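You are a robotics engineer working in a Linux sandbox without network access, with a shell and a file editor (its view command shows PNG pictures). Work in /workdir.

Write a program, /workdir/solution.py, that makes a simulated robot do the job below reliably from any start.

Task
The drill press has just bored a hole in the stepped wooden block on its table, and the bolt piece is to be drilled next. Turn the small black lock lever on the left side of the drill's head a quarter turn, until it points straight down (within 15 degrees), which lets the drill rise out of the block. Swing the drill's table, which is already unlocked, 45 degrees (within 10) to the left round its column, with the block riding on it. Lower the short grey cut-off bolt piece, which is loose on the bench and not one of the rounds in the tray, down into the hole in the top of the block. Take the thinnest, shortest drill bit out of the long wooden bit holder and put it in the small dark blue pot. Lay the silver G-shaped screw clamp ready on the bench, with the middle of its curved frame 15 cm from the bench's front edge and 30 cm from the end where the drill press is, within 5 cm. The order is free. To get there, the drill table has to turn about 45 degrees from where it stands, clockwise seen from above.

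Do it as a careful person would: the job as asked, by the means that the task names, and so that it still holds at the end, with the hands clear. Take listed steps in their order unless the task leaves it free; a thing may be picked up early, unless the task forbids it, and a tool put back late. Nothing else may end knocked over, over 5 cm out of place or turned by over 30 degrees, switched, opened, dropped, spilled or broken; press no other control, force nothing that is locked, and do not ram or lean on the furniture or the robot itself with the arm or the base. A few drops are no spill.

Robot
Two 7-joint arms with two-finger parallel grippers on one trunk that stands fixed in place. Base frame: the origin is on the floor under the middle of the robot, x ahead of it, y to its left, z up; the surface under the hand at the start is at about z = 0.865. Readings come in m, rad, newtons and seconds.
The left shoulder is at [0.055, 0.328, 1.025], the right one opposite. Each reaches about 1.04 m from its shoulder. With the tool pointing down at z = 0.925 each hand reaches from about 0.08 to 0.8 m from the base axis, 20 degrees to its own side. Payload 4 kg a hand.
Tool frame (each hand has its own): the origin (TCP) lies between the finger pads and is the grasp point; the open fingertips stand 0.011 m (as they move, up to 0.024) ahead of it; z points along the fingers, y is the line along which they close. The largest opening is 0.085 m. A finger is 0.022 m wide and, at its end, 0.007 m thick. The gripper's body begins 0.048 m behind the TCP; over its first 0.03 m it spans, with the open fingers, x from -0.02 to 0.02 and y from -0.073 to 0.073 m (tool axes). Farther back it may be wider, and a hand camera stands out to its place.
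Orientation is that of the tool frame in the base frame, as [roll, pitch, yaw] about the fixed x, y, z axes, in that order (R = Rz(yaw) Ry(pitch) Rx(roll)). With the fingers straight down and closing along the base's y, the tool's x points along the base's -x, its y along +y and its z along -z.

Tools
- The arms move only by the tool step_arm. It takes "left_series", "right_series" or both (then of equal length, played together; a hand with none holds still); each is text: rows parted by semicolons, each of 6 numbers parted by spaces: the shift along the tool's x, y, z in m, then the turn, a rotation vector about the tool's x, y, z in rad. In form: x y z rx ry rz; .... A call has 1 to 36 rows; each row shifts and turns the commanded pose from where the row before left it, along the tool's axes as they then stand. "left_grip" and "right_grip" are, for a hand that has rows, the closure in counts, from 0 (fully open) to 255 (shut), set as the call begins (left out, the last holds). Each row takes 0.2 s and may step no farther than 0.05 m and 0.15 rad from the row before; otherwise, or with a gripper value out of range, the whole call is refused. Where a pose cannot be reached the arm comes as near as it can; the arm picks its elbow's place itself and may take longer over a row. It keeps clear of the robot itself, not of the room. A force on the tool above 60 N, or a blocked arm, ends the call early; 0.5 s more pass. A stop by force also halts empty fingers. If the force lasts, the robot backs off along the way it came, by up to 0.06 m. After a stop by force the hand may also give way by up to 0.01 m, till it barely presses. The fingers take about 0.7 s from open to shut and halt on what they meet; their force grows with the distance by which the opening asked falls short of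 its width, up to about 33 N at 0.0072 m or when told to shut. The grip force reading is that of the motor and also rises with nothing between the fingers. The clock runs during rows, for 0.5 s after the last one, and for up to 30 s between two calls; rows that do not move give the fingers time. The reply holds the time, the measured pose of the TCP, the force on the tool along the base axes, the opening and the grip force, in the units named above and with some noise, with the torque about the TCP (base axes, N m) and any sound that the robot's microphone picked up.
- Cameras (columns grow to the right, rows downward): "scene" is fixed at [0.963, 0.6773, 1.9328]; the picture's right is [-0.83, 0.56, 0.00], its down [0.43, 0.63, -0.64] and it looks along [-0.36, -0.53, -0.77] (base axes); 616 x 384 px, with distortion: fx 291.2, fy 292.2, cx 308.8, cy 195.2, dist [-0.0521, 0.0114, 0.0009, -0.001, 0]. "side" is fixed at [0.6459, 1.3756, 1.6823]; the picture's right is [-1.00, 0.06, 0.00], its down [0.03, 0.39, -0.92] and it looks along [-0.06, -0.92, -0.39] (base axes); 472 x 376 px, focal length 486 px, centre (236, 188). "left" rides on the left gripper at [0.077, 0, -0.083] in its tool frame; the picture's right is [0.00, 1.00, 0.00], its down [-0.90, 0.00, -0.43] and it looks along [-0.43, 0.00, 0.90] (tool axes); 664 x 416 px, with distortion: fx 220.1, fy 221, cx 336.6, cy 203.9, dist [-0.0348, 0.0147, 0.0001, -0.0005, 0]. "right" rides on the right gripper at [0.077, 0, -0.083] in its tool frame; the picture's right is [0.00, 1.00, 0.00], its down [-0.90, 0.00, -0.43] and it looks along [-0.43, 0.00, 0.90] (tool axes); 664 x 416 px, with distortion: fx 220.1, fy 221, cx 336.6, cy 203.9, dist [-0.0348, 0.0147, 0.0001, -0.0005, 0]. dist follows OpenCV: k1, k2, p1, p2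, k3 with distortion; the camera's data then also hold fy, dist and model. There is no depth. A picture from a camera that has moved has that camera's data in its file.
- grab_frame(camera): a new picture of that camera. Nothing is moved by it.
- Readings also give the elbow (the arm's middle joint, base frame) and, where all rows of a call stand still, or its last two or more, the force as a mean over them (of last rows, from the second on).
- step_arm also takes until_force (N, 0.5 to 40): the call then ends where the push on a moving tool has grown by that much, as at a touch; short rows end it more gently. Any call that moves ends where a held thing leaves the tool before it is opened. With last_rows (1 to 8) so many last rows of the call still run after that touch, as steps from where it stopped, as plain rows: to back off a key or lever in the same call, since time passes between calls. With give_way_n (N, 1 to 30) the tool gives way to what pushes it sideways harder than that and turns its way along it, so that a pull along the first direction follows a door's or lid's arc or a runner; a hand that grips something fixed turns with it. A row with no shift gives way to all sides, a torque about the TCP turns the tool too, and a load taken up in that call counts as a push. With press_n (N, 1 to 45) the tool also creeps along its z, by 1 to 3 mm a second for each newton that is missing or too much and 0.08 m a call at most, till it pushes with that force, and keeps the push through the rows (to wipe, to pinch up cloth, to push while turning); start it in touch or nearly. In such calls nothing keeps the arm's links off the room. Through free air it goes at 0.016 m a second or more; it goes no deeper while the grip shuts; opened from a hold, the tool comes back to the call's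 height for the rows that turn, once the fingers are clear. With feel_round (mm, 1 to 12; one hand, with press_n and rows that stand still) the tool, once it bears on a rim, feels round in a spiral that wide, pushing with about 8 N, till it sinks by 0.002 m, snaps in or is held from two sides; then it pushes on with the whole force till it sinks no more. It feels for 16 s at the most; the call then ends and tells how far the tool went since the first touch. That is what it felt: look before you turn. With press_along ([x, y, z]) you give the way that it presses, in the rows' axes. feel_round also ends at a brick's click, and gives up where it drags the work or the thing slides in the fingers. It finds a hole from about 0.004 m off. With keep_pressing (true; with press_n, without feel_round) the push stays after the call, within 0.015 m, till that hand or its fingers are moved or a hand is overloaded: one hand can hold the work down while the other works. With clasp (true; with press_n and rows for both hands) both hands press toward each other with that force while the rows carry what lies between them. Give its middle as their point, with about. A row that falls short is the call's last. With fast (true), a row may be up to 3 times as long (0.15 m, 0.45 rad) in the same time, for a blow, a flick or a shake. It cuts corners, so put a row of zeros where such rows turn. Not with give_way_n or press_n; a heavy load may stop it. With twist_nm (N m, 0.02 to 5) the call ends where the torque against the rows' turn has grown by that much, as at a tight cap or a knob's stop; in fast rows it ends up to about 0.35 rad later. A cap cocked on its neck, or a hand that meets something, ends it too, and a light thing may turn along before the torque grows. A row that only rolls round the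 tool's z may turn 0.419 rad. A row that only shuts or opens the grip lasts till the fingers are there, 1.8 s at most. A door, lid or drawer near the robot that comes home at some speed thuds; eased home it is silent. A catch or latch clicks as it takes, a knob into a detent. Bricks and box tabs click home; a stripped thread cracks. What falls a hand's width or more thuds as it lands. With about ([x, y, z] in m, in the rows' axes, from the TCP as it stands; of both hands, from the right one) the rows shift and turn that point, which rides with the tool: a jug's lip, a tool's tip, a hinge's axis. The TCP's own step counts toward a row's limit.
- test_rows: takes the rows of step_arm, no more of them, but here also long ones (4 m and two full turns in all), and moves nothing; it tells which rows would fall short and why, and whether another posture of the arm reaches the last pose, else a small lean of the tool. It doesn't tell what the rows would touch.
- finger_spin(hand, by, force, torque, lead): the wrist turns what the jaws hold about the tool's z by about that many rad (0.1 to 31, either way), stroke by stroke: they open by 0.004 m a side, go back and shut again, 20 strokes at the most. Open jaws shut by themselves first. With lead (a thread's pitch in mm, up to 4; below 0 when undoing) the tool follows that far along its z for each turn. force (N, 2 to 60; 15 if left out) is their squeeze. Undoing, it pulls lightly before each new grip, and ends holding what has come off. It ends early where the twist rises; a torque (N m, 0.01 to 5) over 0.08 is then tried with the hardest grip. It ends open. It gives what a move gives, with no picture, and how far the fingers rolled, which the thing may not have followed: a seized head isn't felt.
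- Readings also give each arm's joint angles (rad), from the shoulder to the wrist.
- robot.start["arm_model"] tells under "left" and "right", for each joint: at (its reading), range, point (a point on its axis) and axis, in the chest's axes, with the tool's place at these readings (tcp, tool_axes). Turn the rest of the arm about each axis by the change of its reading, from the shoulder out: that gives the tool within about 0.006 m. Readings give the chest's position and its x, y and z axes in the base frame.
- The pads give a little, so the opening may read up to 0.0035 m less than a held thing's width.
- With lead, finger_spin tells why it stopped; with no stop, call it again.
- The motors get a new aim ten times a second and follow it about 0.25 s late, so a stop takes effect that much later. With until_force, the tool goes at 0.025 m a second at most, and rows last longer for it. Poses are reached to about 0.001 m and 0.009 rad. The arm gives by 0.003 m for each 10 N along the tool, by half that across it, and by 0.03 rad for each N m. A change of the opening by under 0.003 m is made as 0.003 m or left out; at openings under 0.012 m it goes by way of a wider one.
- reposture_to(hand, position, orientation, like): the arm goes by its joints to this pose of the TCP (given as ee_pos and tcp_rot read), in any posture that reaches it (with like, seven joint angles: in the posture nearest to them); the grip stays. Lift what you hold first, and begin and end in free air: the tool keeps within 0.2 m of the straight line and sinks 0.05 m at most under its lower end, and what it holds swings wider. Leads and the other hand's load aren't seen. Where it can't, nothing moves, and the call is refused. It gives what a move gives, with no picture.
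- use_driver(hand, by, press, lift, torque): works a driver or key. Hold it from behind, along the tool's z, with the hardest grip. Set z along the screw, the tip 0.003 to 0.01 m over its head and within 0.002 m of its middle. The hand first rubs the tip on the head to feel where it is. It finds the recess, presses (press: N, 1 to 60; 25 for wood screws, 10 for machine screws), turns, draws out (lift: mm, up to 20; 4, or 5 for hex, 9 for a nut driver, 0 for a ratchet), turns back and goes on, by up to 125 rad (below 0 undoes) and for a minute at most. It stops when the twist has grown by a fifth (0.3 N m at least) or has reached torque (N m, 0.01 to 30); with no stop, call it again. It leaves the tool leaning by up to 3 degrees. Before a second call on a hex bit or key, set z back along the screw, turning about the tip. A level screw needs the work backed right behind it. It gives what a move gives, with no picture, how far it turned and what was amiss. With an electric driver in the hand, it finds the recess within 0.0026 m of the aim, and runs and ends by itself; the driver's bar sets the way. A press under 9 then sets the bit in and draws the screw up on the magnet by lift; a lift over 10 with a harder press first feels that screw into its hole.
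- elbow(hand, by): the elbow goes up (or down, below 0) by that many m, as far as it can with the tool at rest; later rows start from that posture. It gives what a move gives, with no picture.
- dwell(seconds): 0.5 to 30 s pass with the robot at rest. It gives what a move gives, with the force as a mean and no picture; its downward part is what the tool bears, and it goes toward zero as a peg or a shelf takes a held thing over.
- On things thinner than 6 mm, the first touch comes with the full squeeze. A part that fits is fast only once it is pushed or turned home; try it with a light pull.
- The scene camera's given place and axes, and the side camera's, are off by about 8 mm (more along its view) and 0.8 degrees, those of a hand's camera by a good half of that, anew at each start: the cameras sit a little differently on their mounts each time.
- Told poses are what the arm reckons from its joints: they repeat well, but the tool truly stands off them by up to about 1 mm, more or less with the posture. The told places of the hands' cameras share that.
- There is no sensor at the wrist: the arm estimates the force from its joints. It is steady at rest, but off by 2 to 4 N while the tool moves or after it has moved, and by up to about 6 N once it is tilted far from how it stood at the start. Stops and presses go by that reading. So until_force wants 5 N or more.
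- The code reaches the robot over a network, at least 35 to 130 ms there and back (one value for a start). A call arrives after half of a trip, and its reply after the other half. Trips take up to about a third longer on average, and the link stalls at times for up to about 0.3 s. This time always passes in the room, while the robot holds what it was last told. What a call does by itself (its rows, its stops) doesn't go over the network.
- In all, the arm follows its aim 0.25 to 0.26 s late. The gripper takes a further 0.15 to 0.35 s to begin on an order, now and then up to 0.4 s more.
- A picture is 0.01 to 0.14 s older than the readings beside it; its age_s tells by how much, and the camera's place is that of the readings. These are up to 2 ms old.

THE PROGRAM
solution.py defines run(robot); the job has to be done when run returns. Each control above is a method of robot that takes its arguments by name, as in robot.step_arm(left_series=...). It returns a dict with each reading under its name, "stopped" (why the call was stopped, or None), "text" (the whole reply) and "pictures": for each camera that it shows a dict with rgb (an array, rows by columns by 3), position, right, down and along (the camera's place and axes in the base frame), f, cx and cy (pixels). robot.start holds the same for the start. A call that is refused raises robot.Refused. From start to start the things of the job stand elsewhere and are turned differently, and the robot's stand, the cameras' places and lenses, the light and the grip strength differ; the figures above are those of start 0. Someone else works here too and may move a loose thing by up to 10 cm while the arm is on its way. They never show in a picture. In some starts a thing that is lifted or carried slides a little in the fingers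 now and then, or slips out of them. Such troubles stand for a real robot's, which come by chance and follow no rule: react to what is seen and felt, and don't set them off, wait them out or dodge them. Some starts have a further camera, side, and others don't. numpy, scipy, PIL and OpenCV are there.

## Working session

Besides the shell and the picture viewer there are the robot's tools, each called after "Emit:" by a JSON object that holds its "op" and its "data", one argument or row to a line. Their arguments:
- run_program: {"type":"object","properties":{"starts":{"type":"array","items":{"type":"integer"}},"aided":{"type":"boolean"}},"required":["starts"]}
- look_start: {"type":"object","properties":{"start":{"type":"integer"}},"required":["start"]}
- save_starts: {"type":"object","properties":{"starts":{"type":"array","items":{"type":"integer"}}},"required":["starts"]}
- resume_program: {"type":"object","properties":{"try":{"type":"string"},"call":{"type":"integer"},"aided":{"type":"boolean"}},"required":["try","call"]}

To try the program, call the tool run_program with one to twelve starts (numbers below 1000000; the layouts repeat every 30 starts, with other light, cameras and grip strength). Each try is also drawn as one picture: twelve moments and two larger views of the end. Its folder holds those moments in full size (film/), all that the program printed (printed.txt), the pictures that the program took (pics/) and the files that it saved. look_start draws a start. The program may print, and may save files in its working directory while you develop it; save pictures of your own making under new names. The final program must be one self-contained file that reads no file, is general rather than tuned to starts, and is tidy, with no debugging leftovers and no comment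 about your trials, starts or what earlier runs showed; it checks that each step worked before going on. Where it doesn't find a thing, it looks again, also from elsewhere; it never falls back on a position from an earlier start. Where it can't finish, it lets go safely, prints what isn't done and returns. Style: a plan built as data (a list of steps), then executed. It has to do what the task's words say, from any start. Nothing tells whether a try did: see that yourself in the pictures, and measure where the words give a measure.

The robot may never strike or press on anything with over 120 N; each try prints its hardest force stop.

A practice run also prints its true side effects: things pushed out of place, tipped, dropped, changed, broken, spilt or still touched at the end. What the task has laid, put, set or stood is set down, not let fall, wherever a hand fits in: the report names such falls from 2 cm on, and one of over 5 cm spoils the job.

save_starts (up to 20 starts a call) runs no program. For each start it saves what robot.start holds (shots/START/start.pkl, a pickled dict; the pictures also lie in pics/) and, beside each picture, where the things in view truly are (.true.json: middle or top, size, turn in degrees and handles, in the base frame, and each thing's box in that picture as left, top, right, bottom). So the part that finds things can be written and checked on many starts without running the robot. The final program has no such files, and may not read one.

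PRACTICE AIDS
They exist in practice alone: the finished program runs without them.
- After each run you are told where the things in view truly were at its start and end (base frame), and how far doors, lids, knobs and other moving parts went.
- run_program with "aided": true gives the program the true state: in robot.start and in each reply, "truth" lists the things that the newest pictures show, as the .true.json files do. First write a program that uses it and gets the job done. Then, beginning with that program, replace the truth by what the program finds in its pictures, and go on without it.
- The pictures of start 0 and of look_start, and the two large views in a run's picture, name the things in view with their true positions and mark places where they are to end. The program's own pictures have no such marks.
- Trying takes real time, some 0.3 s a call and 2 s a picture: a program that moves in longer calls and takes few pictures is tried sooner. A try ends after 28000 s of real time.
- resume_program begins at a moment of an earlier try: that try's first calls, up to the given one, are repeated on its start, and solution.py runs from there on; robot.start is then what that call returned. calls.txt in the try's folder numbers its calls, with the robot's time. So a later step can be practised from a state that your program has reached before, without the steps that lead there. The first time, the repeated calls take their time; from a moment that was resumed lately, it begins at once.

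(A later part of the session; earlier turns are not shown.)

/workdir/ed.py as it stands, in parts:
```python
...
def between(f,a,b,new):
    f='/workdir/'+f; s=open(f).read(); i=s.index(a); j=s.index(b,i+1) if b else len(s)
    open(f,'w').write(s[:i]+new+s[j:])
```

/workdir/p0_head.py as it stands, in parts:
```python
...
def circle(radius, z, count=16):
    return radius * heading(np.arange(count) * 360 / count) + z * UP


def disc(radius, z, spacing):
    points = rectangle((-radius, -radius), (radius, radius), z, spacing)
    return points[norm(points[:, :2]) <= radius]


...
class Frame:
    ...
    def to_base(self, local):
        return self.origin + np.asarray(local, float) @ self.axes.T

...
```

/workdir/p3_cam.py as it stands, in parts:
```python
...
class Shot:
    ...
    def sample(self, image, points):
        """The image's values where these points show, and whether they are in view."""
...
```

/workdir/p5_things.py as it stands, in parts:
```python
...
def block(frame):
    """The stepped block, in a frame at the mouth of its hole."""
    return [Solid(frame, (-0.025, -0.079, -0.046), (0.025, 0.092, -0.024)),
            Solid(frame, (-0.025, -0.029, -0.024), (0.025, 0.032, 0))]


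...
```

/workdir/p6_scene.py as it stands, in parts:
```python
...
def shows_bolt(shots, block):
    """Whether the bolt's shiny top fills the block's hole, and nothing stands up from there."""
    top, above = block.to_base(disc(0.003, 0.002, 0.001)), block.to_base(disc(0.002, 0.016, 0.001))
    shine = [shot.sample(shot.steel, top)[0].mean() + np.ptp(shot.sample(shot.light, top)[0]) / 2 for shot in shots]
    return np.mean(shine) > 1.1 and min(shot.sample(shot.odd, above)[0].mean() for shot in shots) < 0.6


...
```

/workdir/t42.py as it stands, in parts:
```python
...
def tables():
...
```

```bash
cd /workdir && sed -n 1,204p p3_cam.py; cat ed.py
```

```text
# ---------------------------------------------------------------- pictures

class Mount:
    """How a hand camera truly sits (a shift and a turn in its own axes), and how it shows the bench's wood."""

    def __init__(self):
        self.error = np.zeros(6)
        self.wood = None
        self.shots, self.matches = [], []

    def add(self, shot):
        """Keep a shot, and correct the camera's place by the grain that it shares with earlier ones."""
        if self.wood is None:
            self.wood = wood_tint(shot)
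        if len(self.matches) < 40:
            partners = sorted(self.shots, key=lambda old: norm(old.place - shot.place))
            for old in [old for old in partners if norm(old.place - shot.place) > 0.03][:4]:
                pixels = match_on_bench(old, shot)
                if len(pixels[0]) >= 8:
                    self.matches.append((old, shot, *pixels))
            if self.matches and self.matches[-1][1] is shot:
                self.calibrate()
        self.shots.append(shot)

    def calibrate(self):
        def misfit(values):
            self.error, z = values[:6], BENCH_HEIGHT + values[6]
            gaps = [(a.on_level(u, z) - b.on_level(v, z))[:, :2].ravel() for a, b, u, v in self.matches]
            return np.r_[np.arcsinh(np.concatenate(gaps) / 0.001), values / ([0.003] * 3 + [0.005] * 3 + [0.0002])]

        self.error = least_squares(misfit, np.r_[self.error, 0], x_scale=0.001).x[:6]


def layer(compute, kept=12):
    """An image that is derived from a shot; it is kept only for the few shots that were used last."""
    return property(lru_cache(kept)(compute))


class Shot:
    """A hand camera's picture, with the camera's lens and place."""

    def __init__(self, picture, mount, tool, opening, blockers=()):
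        self.pixels = np.array(picture["rgb"], np.uint8)
        self.mount, self.tool, self.opening, self.blockers = mount, tool, opening, blockers
        self.told_place = np.array(picture["position"], float)
        told = np.stack([picture["right"], picture["down"], picture["along"]], 1)
        self.told_axes = Rotation.from_matrix(told).as_matrix()
        self.focal = np.array([picture["f"], picture.get("fy", picture["f"])], float)
        self.centre = np.array([picture["cx"], picture["cy"]], float)
        self.lens = np.array(picture.get("dist", np.zeros(5)), float)

    rgb = property(lambda self: self.pixels.astype(np.float32))
    place = property(lambda self: self.told_place + self.told_axes @ self.mount.error[:3])
    axes = property(lambda self: self.told_axes @ turn(self.mount.error[3:]))

    def distort(self, flat):
        k1, k2, p1, p2, k3 = self.lens
        x, y = flat[..., 0], flat[..., 1]
        r2 = x * x + y * y
        radial = 1 + r2 * (k1 + r2 * (k2 + r2 * k3))
        return np.stack([x * radial + 2 * p1 * x * y + p2 * (r2 + 2 * x * x),
                         y * radial + 2 * p2 * x * y + p1 * (r2 + 2 * y * y)], -1)

    def project(self, points):
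        """Pixels (column, row) of points; far outside the picture for points behind the camera."""
        local = (np.asarray(points, float) - self.place) @ self.axes
        flat = np.where(local[..., 2:] > 0.005, local[..., :2] / np.maximum(local[..., 2:], 0.005), 3.0)
        return self.distort(np.clip(flat, -3, 3)) * self.focal + self.centre

    def rays(self, pixels):
        target = (np.asarray(pixels, float) - self.centre) / self.focal
        flat = target
        for _ in range(8):
            flat = np.clip(flat + target - self.distort(flat), -3, 3)
        return unit(np.concatenate([flat, np.ones_like(flat[..., :1])], -1)) @ self.axes.T

    def on_level(self, pixels, z):
        """Where the rays through these pixels meet the level z."""
        rays = self.rays(pixels)
        return self.place + rays * ((z - self.place[2]) / np.minimum(rays[..., 2:], -1e-3))

    def from_tool(self, points):
        return self.tool[0] + np.asarray(points, float) @ self.tool[1].T

    @partial(layer, kept=40)
    def free(self):
        """1 where the hand's own parts and the other arm leave the view free, else 0."""
        half, tip = self.opening / 2, fingertip_reach(self.opening)
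        parts = [corners((-0.0115, 0.0115), (half - 0.0005, half + 0.008), (tip + 0.001, tip - 0.04)),
                 corners((-0.01, 0.01), (half + 0.004, half + 0.015), (tip - 0.005, tip - 0.045)),
                 np.vstack([corners((-0.02, 0.02), (half, half + 0.03), (tip - 0.042,)),
                            corners((-0.02, 0.024), (0.004 + 0.3 * half, 0.078), (-0.066,))]),
                 corners((-0.03, 0.04), (0, 0.03), (-0.068, -0.075))]
        mask = np.ones(self.pixels.shape[:2], np.float32)
        for part, side in product(parts, (1, -1)):
            pixels = self.project(self.from_tool(part * [1, side, 1]))
            cv2.fillConvexPoly(mask, cv2.convexHull(np.round(pixels).astype(np.int32)), 0)
        for centre, radius in self.blockers:
            if (centre - self.place) @ self.axes[:, 2] > radius + 0.01:
                pixels = self.project(centre + radius * unit(corners(*[(-2, -1, 1, 2)] * 3)))
                cv2.fillConvexPoly(mask, cv2.convexHull(np.round(pixels).astype(np.int32)), 0)
        return cv2.erode(mask, np.ones((3, 3)), borderValue=0)

    @layer
    def light(self):
        """Logarithm of the brightness."""
        return np.log(self.rgb.mean(2) + 8)

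    @layer
    def tint(self):
        """Logarithms of red to green and of green to blue, less those of the bench's wood."""
        colour = np.log(cv2.GaussianBlur(self.rgb, (0, 0), 0.6) + 4)
        return colour[..., :2] - colour[..., 1:] - self.mount.wood

    @layer
    def grey(self):
        """0 for the colour of the bench's wood, near 1 for things without colour, more for blue."""
        return -self.tint.sum(2) / (0.75 * self.mount.wood.sum())

    steel = layer(lambda self: np.clip((self.grey - 0.2) / 0.5, 0, 1))
    blue = layer(lambda self: np.clip((self.grey - 1.25) / 0.3, 0, 1))
    red = layer(lambda self: np.clip((self.tint[..., 0] - 0.04) / 0.08, 0, 1) * (self.light > 3.3))

    @layer
    def wood(self):
        """How much a pixel looks like the bare bench, from 0 to 1."""
        off = np.hypot(self.tint[..., 0] / 0.16, np.minimum(self.tint[..., 1], 0) / 0.24)
        return np.exp(-off ** 4) * np.clip((self.light - 3.3) / 0.5, 0, 1)

    @layer
    def bright_wood(self):
        """Like wood, but without the bench's shaded sides."""
        usual = np.median(self.light[self.wood > 0.9]) if self.wood.max() > 0.9 else 0.0
        return self.wood * np.clip((self.light - usual + 0.8) / 0.3, 0, 1).astype(np.float32)

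    def darker(self, pixels, step):
        """How much darker a spot or line, narrower than so many pixels, is than its surroundings, from 0 to 1."""
        window = cv2.getStructuringElement(cv2.MORPH_ELLIPSE, (pixels, pixels))
        light = cv2.GaussianBlur(self.light, (0, 0), 0.4 + pixels / 45)
        return np.clip(cv2.morphologyEx(light, cv2.MORPH_BLACKHAT, window) / step, 0, 1)

    dark_spots = layer(lambda self: self.darker(27, 0.9))
    dark_lines = layer(lambda self: self.darker(9, 0.4))

    @partial(layer, kept=40)
    def odd(self):
        """How much a pixel stands out from its surroundings, in brightness or by lack of colour, from 0 to 1."""
        open_view = np.where(self.free[..., None] > 0, self.pixels, cv2.medianBlur(self.pixels, 151))
        change = np.log((self.rgb + 6) / (cv2.medianBlur(open_view, 41) + np.float32(6)))
        return np.clip(1.7 * np.abs(change.mean(2)) + 3 * np.maximum(change[..., 2] - change[..., 0], 0) - 0.4, 0, 1)

    metal = layer(lambda self: self.steel * self.odd)

    @layer
    def edges(self):
        """Products xx, xy, yy of the slopes of brightness and tint."""
        layers = cv2.GaussianBlur(np.dstack([self.light, 0.8 * self.tint * np.clip(self.light - 3, 0, 1)[..., None]]),
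                                  (0, 0), 0.7)
        x, y = (cv2.Scharr(layers, -1, *order, scale=1 / 32) for order in ((1, 0), (0, 1)))
        return np.dstack([(x * x).sum(2), (x * y).sum(2), (y * y).sum(2)])

    def sample(self, image, points):
        """The image's values where these points show, and whether they are in view."""
        pixels = self.project(points).astype(np.float32)
        shape, count = pixels.shape[:-1], pixels.size // 2
        pixels = np.resize(pixels, (count // 1024 + 1, 1024, 2))
        values, seen = (cv2.remap(source, pixels, None, cv2.INTER_LINEAR) for source in (image, self.free))
        return (values.reshape(-1, *image.shape[2:])[:count].reshape(shape + image.shape[2:]),
                (seen.ravel()[:count] > 0.99).reshape(shape))


def wood_tint(shot):
    """The most common tint among the bright, warm pixels of a picture of the bench."""
    colour = np.log(cv2.GaussianBlur(shot.rgb, (0, 0), 1.5) + 4)
    tint = (colour[..., :2] - colour[..., 1:])[(shot.free > 0) & (colour[..., 0] > 4.2)]
    warm = tint[tint.sum(1) > 0.5]
    if len(warm) < 2000:
        raise Trouble("a hand's camera shows no wooden bench")
    return np.median(warm, 0).astype(np.float32)


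def match_on_bench(first, second):
    """Pixel pairs at which two shots show the same spot of the bench's grain."""
    spacing, z = 0.0015, BENCH_HEIGHT
    middle = (first.place + second.place) / 2
    points = lattice(middle - (0.3, 0.5, 0), middle + (0.55, 0.5, 0), spacing, z)
    images, usable = [], np.ones(points.shape[:2], bool)
    for shot in (first, second):
        light, seen = shot.sample(shot.light, points)
        detail = cv2.GaussianBlur(light, (0, 0), 1.3) - cv2.GaussianBlur(light, (0, 0), 7)
        images.append(np.clip(128 + 900 * detail, 0, 255).astype(np.uint8))
        steep = (shot.place[2] - z) / norm(points - shot.place) > 0.5
        usable &= cv2.blur((seen & steep & (shot.sample(shot.wood, points)[0] > 0.3)).astype(np.float32), (45, 45)) > 0.96
    spots = cv2.goodFeaturesToTrack(images[0], 150, 0.01, 14, mask=usable.astype(np.uint8), blockSize=15)
    if spots is None:
        return np.zeros((0, 2)), np.zeros((0, 2))
    moved = cv2.calcOpticalFlowPyrLK(*images, spots, None, winSize=(29, 29), maxLevel=2)[0]
    spots, moved = spots[:, 0], moved[:, 0]
    alike = np.array([cv2.matchTemplate(cv2.getRectSubPix(images[0], (29, 29), a), cv2.getRectSubPix(images[1], (29, 29), b),
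                                        cv2.TM_CCOEFF_NORMED)[0, 0] for a, b in zip(spots, moved)]) > 0.7
    return tuple(shot.project(points[0, 0] + spacing * np.c_[at[alike, ::-1], np.zeros(alike.sum())])
                 for shot, at in ((first, spots), (second, moved)))
def sub(f,*pairs):
    f='/workdir/'+f; s=open(f).read()
    for a,b in zip(pairs[::2],pairs[1::2]):
        assert s.count(a)>=1,(f,a); s=s.replace(a,b)
    open(f,'w').write(s)
def between(f,a,b,new):
    f='/workdir/'+f; s=open(f).read(); i=s.index(a); j=s.index(b,i+1) if b else len(s)
    open(f,'w').write(s[:i]+new+s[j:])
```

```bash
cd /workdir && grep -n "def circle" -A4 p0_head.py; grep -n "def block" -A14 p5_things.py; cat > t43.py <<'E'
from t42 import *
T=tables()
import collections
R=collections.defaultdict(list)
for run,c,st,sh,f in T:
    ring=f.to_base(np.stack([circle(r,0.001,36) for r in (0.009,0.011,0.013)]))
    v=[]
    for s in sh:
        x=s.sample(s.steel,ring)[0].mean(0)
        v.append(np.sort(x)[-4:].mean())
    R[st].append((round(max(v),2),round(min(v),2),shows_bolt(sh,f)*1))
for k in R: print(k,[tuple(map(float,x)) for x in R[k]])
E
python t43.py
```

```text
97:def circle(radius, z, count=16):
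98-    return radius * heading(np.arange(count) * 360 / count) + z * UP
99-
100-
101-def disc(radius, z, spacing):
57:def block(frame):
58-    """The stepped block, in a frame at the mouth of its hole."""
59-    return [Solid(frame, (-0.025, -0.079, -0.046), (0.025, 0.092, -0.024)),
60-            Solid(frame, (-0.025, -0.029, -0.024), (0.025, 0.032, 0))]
61-
62-
63-COLUMN_FROM_LEVER = np.array([0.142, -0.063, -0.405])
64-QUILL_FROM_LEVER = np.array([0.012, -0.063, 0])
65-BLOCK_TOP = 0.168
66-HOLE = [("dark_spots", 1, np.vstack([circle(0.0015, 0, 6), circle(0.0037, 0)])), ("dark_spots", -1, circle(0.0066, 0, 24))]
67-DRILL = Kind([("steel", 1.5, rectangle((-0.225, -0.06), (0.045, 0.07), 0.015, 0.01)),
68-              ("steel", 2.5, stroke([(-0.227, -0.06), (-0.227, 0.074), (0.04, 0.078)], 0.015)),
69-              ("steel", -3, stroke([(-0.252, -0.07), (-0.252, 0.102), (0.04, 0.102)], 0.015)),
70-              ("steel", -1, stroke([(-0.265, -0.07), (-0.265, 0.115), (0.04, 0.115)], 0.015))],
71-             lambda frame: drill_foot(frame) + drill_table(frame), (0.6, 0.25), 0.006, range(-30, 31, 3))
empty [(0.9900000095367432, 0.9900000095367432, 0.0), (1.0, 1.0, 0.0), (1.0, 1.0, 0.0), (0.949999988079071, 0.9100000262260437, 0.0), (1.0, 1.0, 0.0), (1.0, 1.0, 0.0), (1.0, 1.0, 0.0), (1.0, 1.0, 0.0), (0.9599999785423279, 0.9200000166893005, 0.0), (0.9599999785423279, 0.8999999761581421, 0.0), (0.949999988079071, 0.9399999976158142, 0.0), (0.9399999976158142, 0.8899999856948853, 0.0), (0.9599999785423279, 0.9200000166893005, 0.0), (0.9599999785423279, 0.949999988079071, 0.0), (0.9700000286102295, 0.9399999976158142, 0.0), (0.9599999785423279, 0.9399999976158142, 0.0), (0.9300000071525574, 0.9300000071525574, 0.0), (1.0, 0.9900000095367432, 0.0), (0.9900000095367432, 0.9700000286102295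, 0.0), (0.9700000286102295, 0.9399999976158142, 0.0), (0.9900000095367432, 0.9900000095367432, 0.0), (1.0, 1.0, 0.0), (0.9800000190734863, 0.9700000286102295, 0.0), (0.949999988079071, 0.9399999976158142, 0.0), (0.9800000190734863, 0.9800000190734863, 0.0), (0.9900000095367432, 0.9900000095367432, 0.0), (1.0, 1.0, 0.0), (1.0, 1.0, 0.0), (1.0, 1.0, 0.0), (1.0, 0.9900000095367432, 0.0), (0.9700000286102295, 0.9700000286102295, 0.0), (0.9800000190734863, 0.9700000286102295, 0.0), (1.0, 0.9900000095367432, 0.0), (1.0, 0.9900000095367432, 0.0)]
in [(1.0, 1.0, 1.0), (1.0, 1.0, 1.0), (1.0, 1.0, 1.0), (0.9399999976158142, 0.9300000071525574, 1.0), (1.0, 1.0, 1.0), (0.9399999976158142, 0.9399999976158142, 1.0), (0.9900000095367432, 0.9900000095367432, 1.0), (1.0, 0.9900000095367432, 1.0), (1.0, 1.0, 1.0), (1.0, 1.0, 1.0), (1.0, 1.0, 1.0), (1.0, 1.0, 1.0), (1.0, 1.0, 1.0), (1.0, 1.0, 1.0), (0.9700000286102295, 0.9399999976158142, 1.0), (0.9900000095367432, 0.9800000190734863, 1.0), (1.0, 1.0, 1.0), (0.9800000190734863, 0.9700000286102295, 1.0), (1.0, 1.0, 1.0), (1.0, 0.9900000095367432, 1.0)]
near [(1.0, 1.0, 0.0), (1.0, 1.0, 0.0), (1.0, 1.0, 0.0), (1.0, 1.0, 0.0), (1.0, 1.0, 1.0), (1.0, 1.0, 1.0)]
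```

```bash
cd /workdir && cat > t43.py <<'E'
from t42 import *
T=tables()
import collections
for name in ('dev','odd','grey'):
  R=collections.defaultdict(list)
  for run,c,st,sh,f in T:
    ring=f.to_base(np.stack([circle(r,0.002,36) for r in (0.010,0.012,0.014,0.016)]))
    v=[]
    for s in sh:
        if name=='dev':
            x=s.sample(s.light,ring)[0]; x=np.abs(x-np.median(x)).mean(0)
        elif name=='grey':
            x=s.sample(s.grey,ring)[0]; x=(x-np.median(x)).mean(0)
        else: x=s.sample(s.odd,ring)[0].mean(0)
        v.append(ndimage.uniform_filter1d(x,4,mode='wrap').max())
    R[st].append('%.2f/%.2f%s'%(max(v),min(v),'*'*int(shows_bolt(sh,f))))
  print(name)
  for k in R: print('  ',k,' '.join(R[k]))
E
python t43.py
```

```text
dev
   empty 0.08/0.04 0.09/0.07 0.14/0.08 0.08/0.07 0.08/0.08 0.25/0.11 0.10/0.07 0.13/0.08 0.09/0.07 0.22/0.10 0.09/0.08 0.07/0.06 0.20/0.08 0.07/0.07 0.19/0.10 0.08/0.07 0.10/0.07 0.08/0.08 0.16/0.13 0.11/0.09 0.10/0.08 0.10/0.09 0.10/0.08 0.20/0.10 0.11/0.08 0.09/0.08 0.09/0.09 0.08/0.07 0.08/0.07 0.09/0.04 0.14/0.09 0.12/0.09 0.08/0.06 0.08/0.08
   in 0.11/0.08* 0.09/0.08* 0.11/0.10* 0.10/0.07* 0.09/0.07* 0.10/0.08* 0.11/0.11* 0.13/0.12* 0.09/0.08* 0.18/0.10* 0.10/0.09* 0.09/0.08* 0.13/0.09* 0.08/0.08* 0.22/0.16* 0.10/0.09* 0.11/0.08* 0.11/0.09* 0.10/0.07* 0.13/0.12*
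   near 0.90/0.70 0.94/0.73 0.89/0.72 0.92/0.72 0.90/0.76* 0.88/0.76*
odd
   empty 0.02/0.02 0.10/0.03 0.07/0.04 0.05/0.03 0.07/0.05 0.21/0.12 0.07/0.03 0.04/0.02 0.08/0.04 0.15/0.13 0.04/0.02 0.04/0.03 0.19/0.11 0.05/0.03 0.14/0.12 0.06/0.05 0.06/0.03 0.07/0.03 0.13/0.11 0.12/0.05 0.04/0.04 0.09/0.04 0.09/0.06 0.16/0.16 0.10/0.06 0.07/0.02 0.06/0.04 0.05/0.04 0.04/0.04 0.03/0.02 0.16/0.13 0.07/0.06 0.03/0.02 0.10/0.05
   in 0.04/0.03* 0.06/0.03* 0.10/0.06* 0.03/0.02* 0.04/0.02* 0.07/0.03* 0.08/0.04* 0.09/0.04* 0.09/0.04* 0.13/0.08* 0.04/0.04* 0.11/0.04* 0.08/0.04* 0.06/0.01* 0.15/0.13* 0.07/0.05* 0.04/0.04* 0.07/0.03* 0.03/0.03* 0.07/0.04*
   near 0.88/0.79 0.87/0.84 0.88/0.82 0.88/0.83 0.88/0.86* 0.87/0.84*
grey
   empty 0.09/0.05 0.07/0.07 0.08/0.06 0.07/0.06 0.10/0.06 0.09/0.09 0.07/0.06 0.07/0.06 0.06/0.05 0.07/0.06 0.05/0.03 0.05/0.05 0.07/0.06 0.05/0.05 0.08/0.05 0.05/0.04 0.06/0.04 0.05/0.04 0.08/0.06 0.05/0.05 0.07/0.04 0.09/0.06 0.06/0.04 0.08/0.08 0.05/0.05 0.06/0.06 0.07/0.04 0.07/0.07 0.07/0.05 0.07/0.07 0.04/0.03 0.08/0.05 0.08/0.03 0.07/0.05
   in 0.09/0.07* 0.06/0.04* 0.08/0.07* 0.05/0.04* 0.12/0.10* 0.08/0.05* 0.06/0.05* 0.07/0.06* 0.06/0.05* 0.08/0.06* 0.03/0.03* 0.08/0.06* 0.08/0.08* 0.05/0.05* 0.07/0.04* 0.05/0.04* 0.08/0.07* 0.06/0.04* 0.06/0.06* 0.05/0.05*
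   near 0.13/0.08 0.12/0.09 0.13/0.08 0.13/0.06 0.14/0.10* 0.13/0.07*
```

```bash
cd /workdir && python - <<'E'
from ed import *
between('p6_scene.py','def shows_bolt','def shows_bit','''def shows_bolt(shots, block):
    """Whether the bolt's shiny top fills the block's hole, and nothing stands up from there or lies beside it."""
    top, above = block.to_base(disc(0.003, 0.002, 0.001)), block.to_base(disc(0.002, 0.016, 0.001))
    around = block.to_base(np.stack([circle(radius, 0.002, 36) for radius in (0.010, 0.012, 0.014, 0.016)]))
    shine = [shot.sample(shot.steel, top)[0].mean() + np.ptp(shot.sample(shot.light, top)[0]) / 2 for shot in shots]
    stray = [max(shot.sample(shot.odd, above)[0].mean(), shot.sample(shot.odd, around)[0].mean(0).max()) for shot in shots]
    return np.mean(shine) > 1.1 and min(stray) < 0.6


''')
E
cat > t43.py <<'E'
from t42 import *
T=tables()
import collections
R=collections.defaultdict(list)
for run,c,st,sh,f in T:
    ring=f.to_base(np.stack([circle(r,0.002,36) for r in (0.010,0.012,0.014,0.016)]))
    v=[s.sample(s.odd,ring)[0].mean(0).max() for s in sh]
    R[st].append('%.2f%s'%(min(v),'*'*int(shows_bolt(sh,f))))
for k in R: print('  ',k,' '.join(R[k]))
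E
python t43.py; cat p4_fit.py; sed -n 72,187p p5_things.py
```

```text
   empty 0.06 0.06 0.06 0.07 0.09 0.22 0.07 0.05 0.10 0.25 0.05 0.06 0.20 0.06 0.23 0.09 0.06 0.09 0.21 0.14 0.09 0.09 0.13 0.23 0.11 0.07 0.08 0.07 0.07 0.04 0.25 0.10 0.06 0.10
   in 0.05* 0.07* 0.12* 0.04* 0.07* 0.04* 0.07* 0.08* 0.07* 0.13* 0.07* 0.04* 0.05* 0.04* 0.34* 0.10* 0.06* 0.06* 0.04* 0.09*
   near 0.98 1.00 1.00 1.00 0.99 1.00


# ---------------------------------------------------------------- finding shapes in pictures
#
# A pattern tells how a thing looks. It is a list of (layer, weight, points): the points, given in the
# thing's frame, show where that layer of a Shot is 1 if the weight is positive, and 0 if it is negative.

def evidence(shots, name, points):
    """From 1 where all the shots show this layer at these points to -1 where none does; near shots count more."""
    total, weights = 0.0, 0.0
    for shot in shots:
        values, seen = shot.sample(getattr(shot, name), points)
        weight = seen * np.minimum(0.16 / ((points - shot.place) ** 2).sum(-1), 2)
        total, weights = total + weight * (2 * values - 1), weights + weight
    return total / np.maximum(weights, 0.5)


def search(shots, pattern, middle, reach, spacing, yaws=(0.0,), count=1):
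    """The best places for a pattern within reach (in x and y) of the middle, as pairs of score and frame."""
    half = int(max(norm(points[:, :2]).max() for _, _, points in pattern) / spacing) + 2
    margin = np.array(reach) + half * spacing
    ground = lattice(middle[:2] - margin, middle[:2] + margin, spacing, middle[2])
    whole = sum(abs(weight) for _, weight, _ in pattern)
    levels = {}
    for name, weight, points in pattern:
        for z in set(points[:, 2]):
            levels.setdefault((name, z), []).append((weight / whole / len(points), points[points[:, 2] == z]))
    images = {(name, z): evidence(shots, name, ground + z * UP).astype(np.float32) for name, z in levels}
    ground, best, best_yaw = ground[half:-half, half:-half], -np.inf, 0.0
    for yaw in yaws:
        score = 0.0
        for level, parts in levels.items():
            kernel = np.zeros((2 * half + 1, 2 * half + 1), np.float32)
            for weight, points in parts:
                cells = np.round(points @ about_up(yaw).T / spacing).astype(int) + half
                np.add.at(kernel, (cells[:, 0], cells[:, 1]), weight)
            score = score + cv2.filter2D(images[level], -1, kernel)[half:-half, half:-half]
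        best, best_yaw = np.maximum(score, best), np.where(score > best, yaw, best_yaw)
    peaks = np.argwhere(best == ndimage.maximum_filter(best, int(0.03 / spacing)))
    peaks = map(tuple, peaks[np.argsort(-best[tuple(peaks.T)])[:count]])
    return [(float(best[at]), Frame(ground[at].copy(), float(best_yaw[at]))) for at in peaks]


def visible_edges(shot, solids, screens=()):
    """Points on the solids' edges that nothing hides from this shot, and the normals of those edges in it."""
    points, directions = (np.vstack(part) for part in zip(*(solid.outline(shot.place) for solid in solids)))
    sight = points[:, None] + unit(shot.place - points)[:, None] * np.geomspace(0.003, 0.3, 24)[:, None]
    hidden = norm(sight - points[:, None]) < norm(shot.place - points)[:, None]
    hidden &= np.min([solid.distance(sight) for solid in (*solids, *screens)], 0) < -0.001
    shown = ~hidden.any(1) & shot.sample(shot.light, points)[1]
    along = shot.project(points[shown] + 1e-4 * directions[shown]) - shot.project(points[shown])
    return points[shown], unit(along[:, ::-1] * [1, -1] + 1e-9)


def edge_strength(shot, points, normals):
    """How clearly an edge with these normals runs through each of the points, from 0 to 1."""
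    products = shot.sample(shot.edges, points)[0]
    x, y = normals.T
    slope = np.sqrt(np.maximum((products * np.c_[x * x - y * y, 4 * x * y, y * y - x * x]).sum(-1), 0))
    return slope / (slope + 0.08)


def climb(score, spread, rounds=10, count=120):
    """The change, of about this spread in each part, that scores best, and its score."""
    random, best, spread = np.random.default_rng(0), np.zeros(len(spread)), np.array(spread, float)
    for done in range(rounds):
        trials = best + spread * random.normal(size=(count * (1 if done else 4), len(spread)))
        trials[0] = best
        values = score(trials)
        elite = trials[np.argsort(-values)[:8]]
        best, spread = elite[0], 0.3 * spread + 0.6 * np.sqrt(((elite - elite[0]) ** 2).mean(0))
    return best, float(values.max())


def fit(shots, frame, spread, solids=(), pattern=(), screens=()):
    """Shift and turn a frame till the edges of the solids on it, and its pattern, match the shots.

    The spread tells how far off x, y, z and yaw may be. Gives the score, 1 at most, and the new frame.
    """
    views = [(shot, *visible_edges(shot, solids, screens)) for shot in shots] if solids else []
    whole = sum(abs(weight) for _, weight, _ in pattern) + bool(solids)

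    def score(changes):
        turns = np.swapaxes(turn(np.radians(changes[:, 3:]) * UP), 1, 2)

        def carry(points):
            return (points - frame.origin) @ turns + frame.origin + changes[:, None, :3]

        total = np.zeros(len(changes))
        for shot, points, normals in views:
            total += edge_strength(shot, carry(points), normals).sum(1) / max(sum(len(view[1]) for view in views), 10)
        for name, weight, points in pattern:
            total += weight * evidence(shots, name, carry(frame.to_base(points))).mean(1)
        return total / whole

    change, value = climb(score, spread)
    return value, replace(frame, origin=frame.origin + change[:3], yaw=frame.yaw + change[3])


def sharpness(shots, solids, screens=()):
    """How well the edges of solids show in the shots, from 0 to 1."""
    strengths = [edge_strength(shot, *visible_edges(shot, solids, screens)) for shot in shots]
    return float(np.concatenate(strengths).sum() / max(sum(map(len, strengths)), 10))


def silhouette(shots, solid):
    """How well a rod stands out in the shots while nothing close round it does, 1 at most."""
    radius, half = solid.rounding, (solid.high[2] - solid.low[2]) / 2
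    middle, axis = solid.middle, solid.frame.axes[:, 2]
    total, weights = 0.0, 1e-6
    for shot in shots:
        sight, distance = unit(middle - shot.place), norm(middle - shot.place)
        side = unit(np.cross(axis, sight) + 1e-9)
        plane = np.array([np.cross(sight, side), side, sight])
        reach = half * abs(axis @ plane[0]) + radius * abs(axis @ sight)
        x, y = np.array([reach, radius]) + 0.001 + 2.5 * distance / shot.focal[0]
        body = corners(np.linspace(-0.8, 0.8, 9) * reach, (-0.4 * radius, 0.4 * radius), (0,))
        inside, body_seen = shot.sample(shot.odd, middle + body @ plane)
        around, seen = shot.sample(shot.odd, middle + border(x, y, 0, 0.001) @ plane)
        weight = body_seen.all() * seen.mean() / distance ** 2
        total, weights = total + weight * (inside.mean() - 2 * (seen * around ** 2).mean()), weights + weight
    return total / weights


def presence(shots, solid):
    """How much anything stands out in the shots along the axis of a rod, or close beside it, from 0 to 1."""
    shots = sorted(shots, key=lambda shot: norm(shot.place - solid.middle))[:20]
    lines = corners((0,), (-0.002, 0, 0.002), np.linspace(solid.low[2], solid.high[2], 12))
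    return float(evidence(shots, "odd", solid.frame.to_base(lines)).reshape(3, -1).mean(1).max() + 1) / 2


def likeness(shot, pattern, frame):
    """How well those parts of a pattern match that are in view, from -1 to 1."""
    total, in_view = 0.0, 0.0
    for name, weight, points in pattern:
        values, seen = shot.sample(getattr(shot, name), frame.to_base(points))
        total, in_view = total + weight * ((2 * values - 1) * seen).mean(), in_view + abs(weight) * seen.mean()
    return total / max(in_view, 0.25 * sum(abs(weight) for _, weight, _ in pattern))


@dataclass
class Kind:
    """How to know a thing: its pattern, its solids in a frame, their least scores, and the steps of a search."""
    pattern: list
    solids: object
    least: tuple
    spacing: float
    yaws: tuple = (0.0,)
    fallen: bool = False

    spread = property(lambda self: (self.spacing, self.spacing, 0, max(np.diff(self.yaws), default=0) / 2))

    def refine(self, shots, frame):
        """Correct a frame that is nearly right; gives the scores of pattern and edges too."""
        score, frame = fit(shots, frame, self.spread, pattern=self.pattern) if self.pattern else (1.0, frame)
        edges, frame = fit(shots, frame, self.spread, self.solids(frame)) if self.solids else (1.0, frame)
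        return (score, edges), frame

    def candidates(self, shots, middle, reach, count=3, yaw=0.0):
        """The likeliest frames within reach of the middle, each with how far it passes the least scores."""
        found = []
        for _, frame in search(shots, self.pattern, middle, np.broadcast_to(reach, 2), self.spacing,
                               yaw + np.array(self.yaws), count):
            scores, frame = self.refine(shots, replace(frame, fallen=self.fallen))
            surplus = [score - least for score, least in zip(scores, self.least)]
            found.append((min(surplus) + 0.1 * sum(surplus) * bool(self.solids), frame))
        return sorted(found, key=lambda pair: -pair[0])

    def recheck(self, shot, frame):
        """The corrected frame, if a close shot that may show only a part of the thing still shows it there."""
        (_, edges, *_), frame = self.refine([shot], frame)
        score = likeness(shot, self.pattern, frame) if self.pattern else sharpness([shot], self.solids(frame)[:1])
        return frame if score > self.least[0] - 0.15 and (not self.solids or edges > self.least[1] - 0.1) else None


class SmallRod(Kind):
    """A kind whose silhouette is scored too, and whose pattern keeps the fit off its shadow's edges."""

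    def refine(self, shots, frame):
        score, frame = fit(shots, frame, self.spread, pattern=self.pattern)
        frame = fit(shots, frame, self.spread, self.solids(frame), self.pattern)[1]
        return (score, sharpness(shots, self.solids(frame)), silhouette(shots, *self.solids(frame))), frame

# The holder's frame stands under its thinnest bit. Its row of bits runs along -y: slot, width and length.
BITS = ((0, 0.003, 0.061), (1, 0.004, 0.075), (2, 0.005, 0.086), (3, 0.006, 0.093), (4, 0.007, 0.109),
        (5, 0.008, 0.117), (7, 0.010, 0.133), (8, 0.011, 0.142))
BIT_FOOT, BIT_SPACING = 0.008, 0.034


def holder(frame):
    return [Solid(frame, (-0.027, -0.297, 0), (0.027, 0.025, 0.031))] + [
        rod(frame.moved((0, -BIT_SPACING * slot, BIT_FOOT)), width / 2, 0.023, length) for slot, width, length in BITS[1:]]


HOLDER = Kind([("red", 3, rectangle((-0.025, -0.29), (0.025, 0.02), 0.015, 0.005)),
               ("red", -2, stroke([(0.045, 0.04), (0.045, -0.312), (-0.045, -0.312), (-0.045, 0.04), (0.045, 0.04)], 0.015)),
               ("red", -0.5, rectangle((-0.02, 0.033), (0.02, 0.05), 0.015)),
               ("red", -0.5, rectangle((-0.02, -0.322), (0.02, -0.305), 0.015))],
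              lambda frame: holder(frame)[:1], (0.4, 0.2), 0.006, range(-90, 90, 5))
BIT_RADIUS, BIT_LENGTH = BITS[0][1] / 2, BITS[0][2]
BIT = Kind([], lambda frame: [rod(frame, BIT_RADIUS, 0.027, BIT_LENGTH), *holder(frame.moved((0, 0, -BIT_FOOT)))],
           (0.29, 0.25), 0.0015)

POT_RADIUS, POT_HEIGHT, POT_FLOOR = 0.026, 0.05, 0.007
POT = Kind([("steel", 3, np.vstack([circle(0.008, 0.05, 6), circle(0.019, 0.05)])), ("blue", -1.5, circle(0.015, 0.05)),
            ("steel", -3, circle(0.04, 0.035, 24)), ("blue", -1.5, circle(0.045, 0.025)), ("blue", 2, circle(0.024, 0.005))],
           lambda frame: [rod(frame, POT_RADIUS, 0, POT_HEIGHT)], (0.3, 0.5), 0.004)

BOLT_RADIUS, BOLT_LENGTH = 0.00475, 0.027
BOLT = SmallRod([("metal", 3, circle(0.002, BOLT_LENGTH, 6)), ("metal", -2, circle(0.010, BOLT_LENGTH)),
                 ("metal", -1, circle(0.018, BOLT_LENGTH)), ("metal", -1, circle(0.012, 0))],
                lambda frame: [rod(frame, BOLT_RADIUS, 0, BOLT_LENGTH)], (0.75, 0.38, 0.5), 0.002)

# The clamp's frame stands in the middle of its G, with x toward the spine and the screw's handle toward -y.
CLAMP_BOW = [(-0.04, -0.067), (-0.02, -0.069), (0.015, -0.072), (0.034, -0.06), (0.039, -0.03),
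             (0.039, 0.03), (0.034, 0.06), (0.015, 0.072), (-0.02, 0.069), (-0.04, 0.065)]
CLAMP_SCREW = [(-0.037, -0.01), (-0.037, -0.15)]
CLAMP = Kind([("steel", 1.5, stroke(CLAMP_BOW, 0.016)), ("steel", 1, stroke(CLAMP_SCREW, 0.016)),
              ("steel", 1, stroke([(0.029, -0.055), (0.029, 0.055), (0.046, 0.04), (0.046, -0.04)], 0.016)),
              ("steel", -1.5, stroke([(-0.02, -0.051), (0.018, -0.051), (0.018, 0.051), (-0.04, 0.051)], 0.016)),
              ("steel", -1.5, stroke([(-0.02, -0.088), (0.025, -0.088), (0.058, -0.05), (0.058, 0.05), (0.025, 0.088),
                                      (-0.04, 0.086)], 0.016)),
              ("steel", -0.5, stroke([(-0.05, -0.09), (-0.05, -0.135), (-0.024, -0.135), (-0.024, -0.09)], 0.016))],
             None, (0.6,), 0.004, range(-180, 180, 5))


def clamp(frame):
    return [Solid(frame, (-0.048, -0.08, 0), (0.05, 0.08, 0.025), 0.015), Solid(frame, (-0.045, -0.16, 0), (-0.03, 0, 0.02)),
            Solid(frame, (-0.078, -0.156, 0), (0.003, -0.144, 0.02))]


def fallen_rod(radius, length, least, spacing, step):
    """The kind of a rod that lies flat. Its frame stands under its middle, with x along it."""
    half = length / 2
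    pattern = [("odd", 1, rectangle((0.002 - half, -0.4 * radius), (half - 0.002, 0.4 * radius), radius, 0.002)),
               ("odd", -1, border(half + 0.005, radius + 0.005, radius, 0.002)),
               *(("odd", -0.3, rectangle((end * (half + 0.004), -radius / 2), (end * (half + 0.007), radius / 2), radius))
                 for end in (1, -1))]
    return SmallRod(pattern, lambda frame: [rod(frame.moved((0, 0, radius), lean=90), radius, -half, half)],
                    least, spacing, range(0, 180, step), True)


KINDS = {  # as a thing is at first, and as it is once it has fallen over
    "holder": [HOLDER], "clamp": [CLAMP], "pot": [POT],
    "bolt": [BOLT, fallen_rod(BOLT_RADIUS, BOLT_LENGTH, (0.8, 0.38, 0.7), 0.002, 12)],
    "bit": [BIT, fallen_rod(BIT_RADIUS, BIT_LENGTH, (0.75, 0.35, 0.65), 0.0012, 4)]}
SHAPES = {"drill": lambda frame: drill_foot(frame) + [rod(frame, 0.04, 0, 0.16)],
          "table": lambda frame: drill_table(frame) + [Solid(frame, (-0.14, -0.03, 0.085), (0.09, 0.03, 0.12))],
          "head": lambda frame: drill_head(frame) + drill_fittings(frame),
          "bit": lambda frame: [rod(frame, BIT_RADIUS, 0, BIT_LENGTH)],
          "block": block, "holder": holder, "clamp": clamp, "pot": POT.solids, "bolt": BOLT.solids}


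def rod_balls(radius, length, foot, pitch):
    return np.array([[*(foot + along * UP @ aim(0, pitch)), radius] for along in np.arange(radius, length, 0.008)])


def upright_hold(name, radius, length, pad, height, pitch, cost):
    """The hold on an upright rod whose axis passes through this point of the pads at this height over its foot."""
    foot = np.array(pad) - height * UP @ aim(0, pitch)
    grasps = [(np.zeros(3), azimuth, 0, 0) for azimuth in range(0, 360, 12)]
    return Hold(name, 2 * radius, foot, pitch, rod_balls(radius, length, foot, pitch), grasps, cost)


def fallen_hold(name, radius, length, pinch, pitch, cost):
    """The hold on a lying rod that the fingertips' lower corners pinch this far from its foot.

    With a pitch from 90 on, lowering the wrist by a quarter turn stands the rod up. The fingers may
    also come down askew; they turn the rod as they shut.
    """
    axes, side = aim(0, pitch), 1 if pitch >= 90 else -1
    foot = np.array([0.011 * side, 0, fingertip_reach(2 * radius)]) + (radius * UP - side * pinch * heading(0)) @ axes
    grasps = [((length / 2 - pinch) * heading(end) + pinch * heading(end + skew) + radius * UP,
               end + skew + 90 + 90 * side, 90 * side, abs(skew) / 15) for end in (0, 180) for skew in (0, 20, -20, 40, -40)]
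    return Hold(name, 2 * radius, foot, pitch - 90 * side, rod_balls(radius, length, foot, pitch - 90 * side), grasps, cost, side > 0)


def clamp_hold(point, width, azimuth, pitch, cost):
    """The hold across the clamp's frame at this point, with the hand leaning along it."""
    axes = aim(azimuth, pitch)
    place = np.array([*point, 0.004 + 0.011 * np.cos(np.radians(pitch))]) - 0.023 * axes[:, 2]
    outline = np.vstack([stroke(CLAMP_BOW, 0.015, 0.025), stroke(CLAMP_SCREW, 0.015, 0.025)])
    balls = np.c_[(outline - place) @ axes, np.full(len(outline), 0.012)]
    return Hold("clamp", width, -place @ axes, pitch, balls, [(np.zeros(3), azimuth, 0, 0)], cost + (90 - pitch) / 40)


HOLDS = {  # as in KINDS
    "bolt": [[upright_hold("bolt", BOLT_RADIUS, BOLT_LENGTH, (-0.0082, 0, 0.0221), 0.0118, *choice)
              for choice in ((50, 0), (40, 0.8), (62, 0.8), (76, 1.6))],
             [fallen_hold("bolt", BOLT_RADIUS, BOLT_LENGTH, *choice)
              for choice in ((0.031, 90, 0), (0.03, 97, 0.5), (0.017, 75, 0.5), (0.015, 60, 0.5), (0.0135, 46, 1))]],
    "bit": [[upright_hold("bit", BIT_RADIUS, BIT_LENGTH, (-0.006, 0, 0.019), 0.052, *choice)
             for choice in ((42, 0), (30, 0.5), (20, 1))],
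            [fallen_hold("bit", BIT_RADIUS, BIT_LENGTH, *choice)
             for choice in ((0.064, 90, 0), (0.057, 97, 1), (0.054, 112, 6), (0.032, 75, 0), (0.031, 60, 0.5), (0.03, 46, 1))]],
    "clamp": [[clamp_hold(point, width, along + flip, pitch, cost)
               for point, width, along, cost in (((0.037, -0.02), 0.025, 90, 0), ((-0.002, -0.071), 0.019, 0, 2))
               for pitch in (90, 75, 60) for flip in (0, 180)]]}
```

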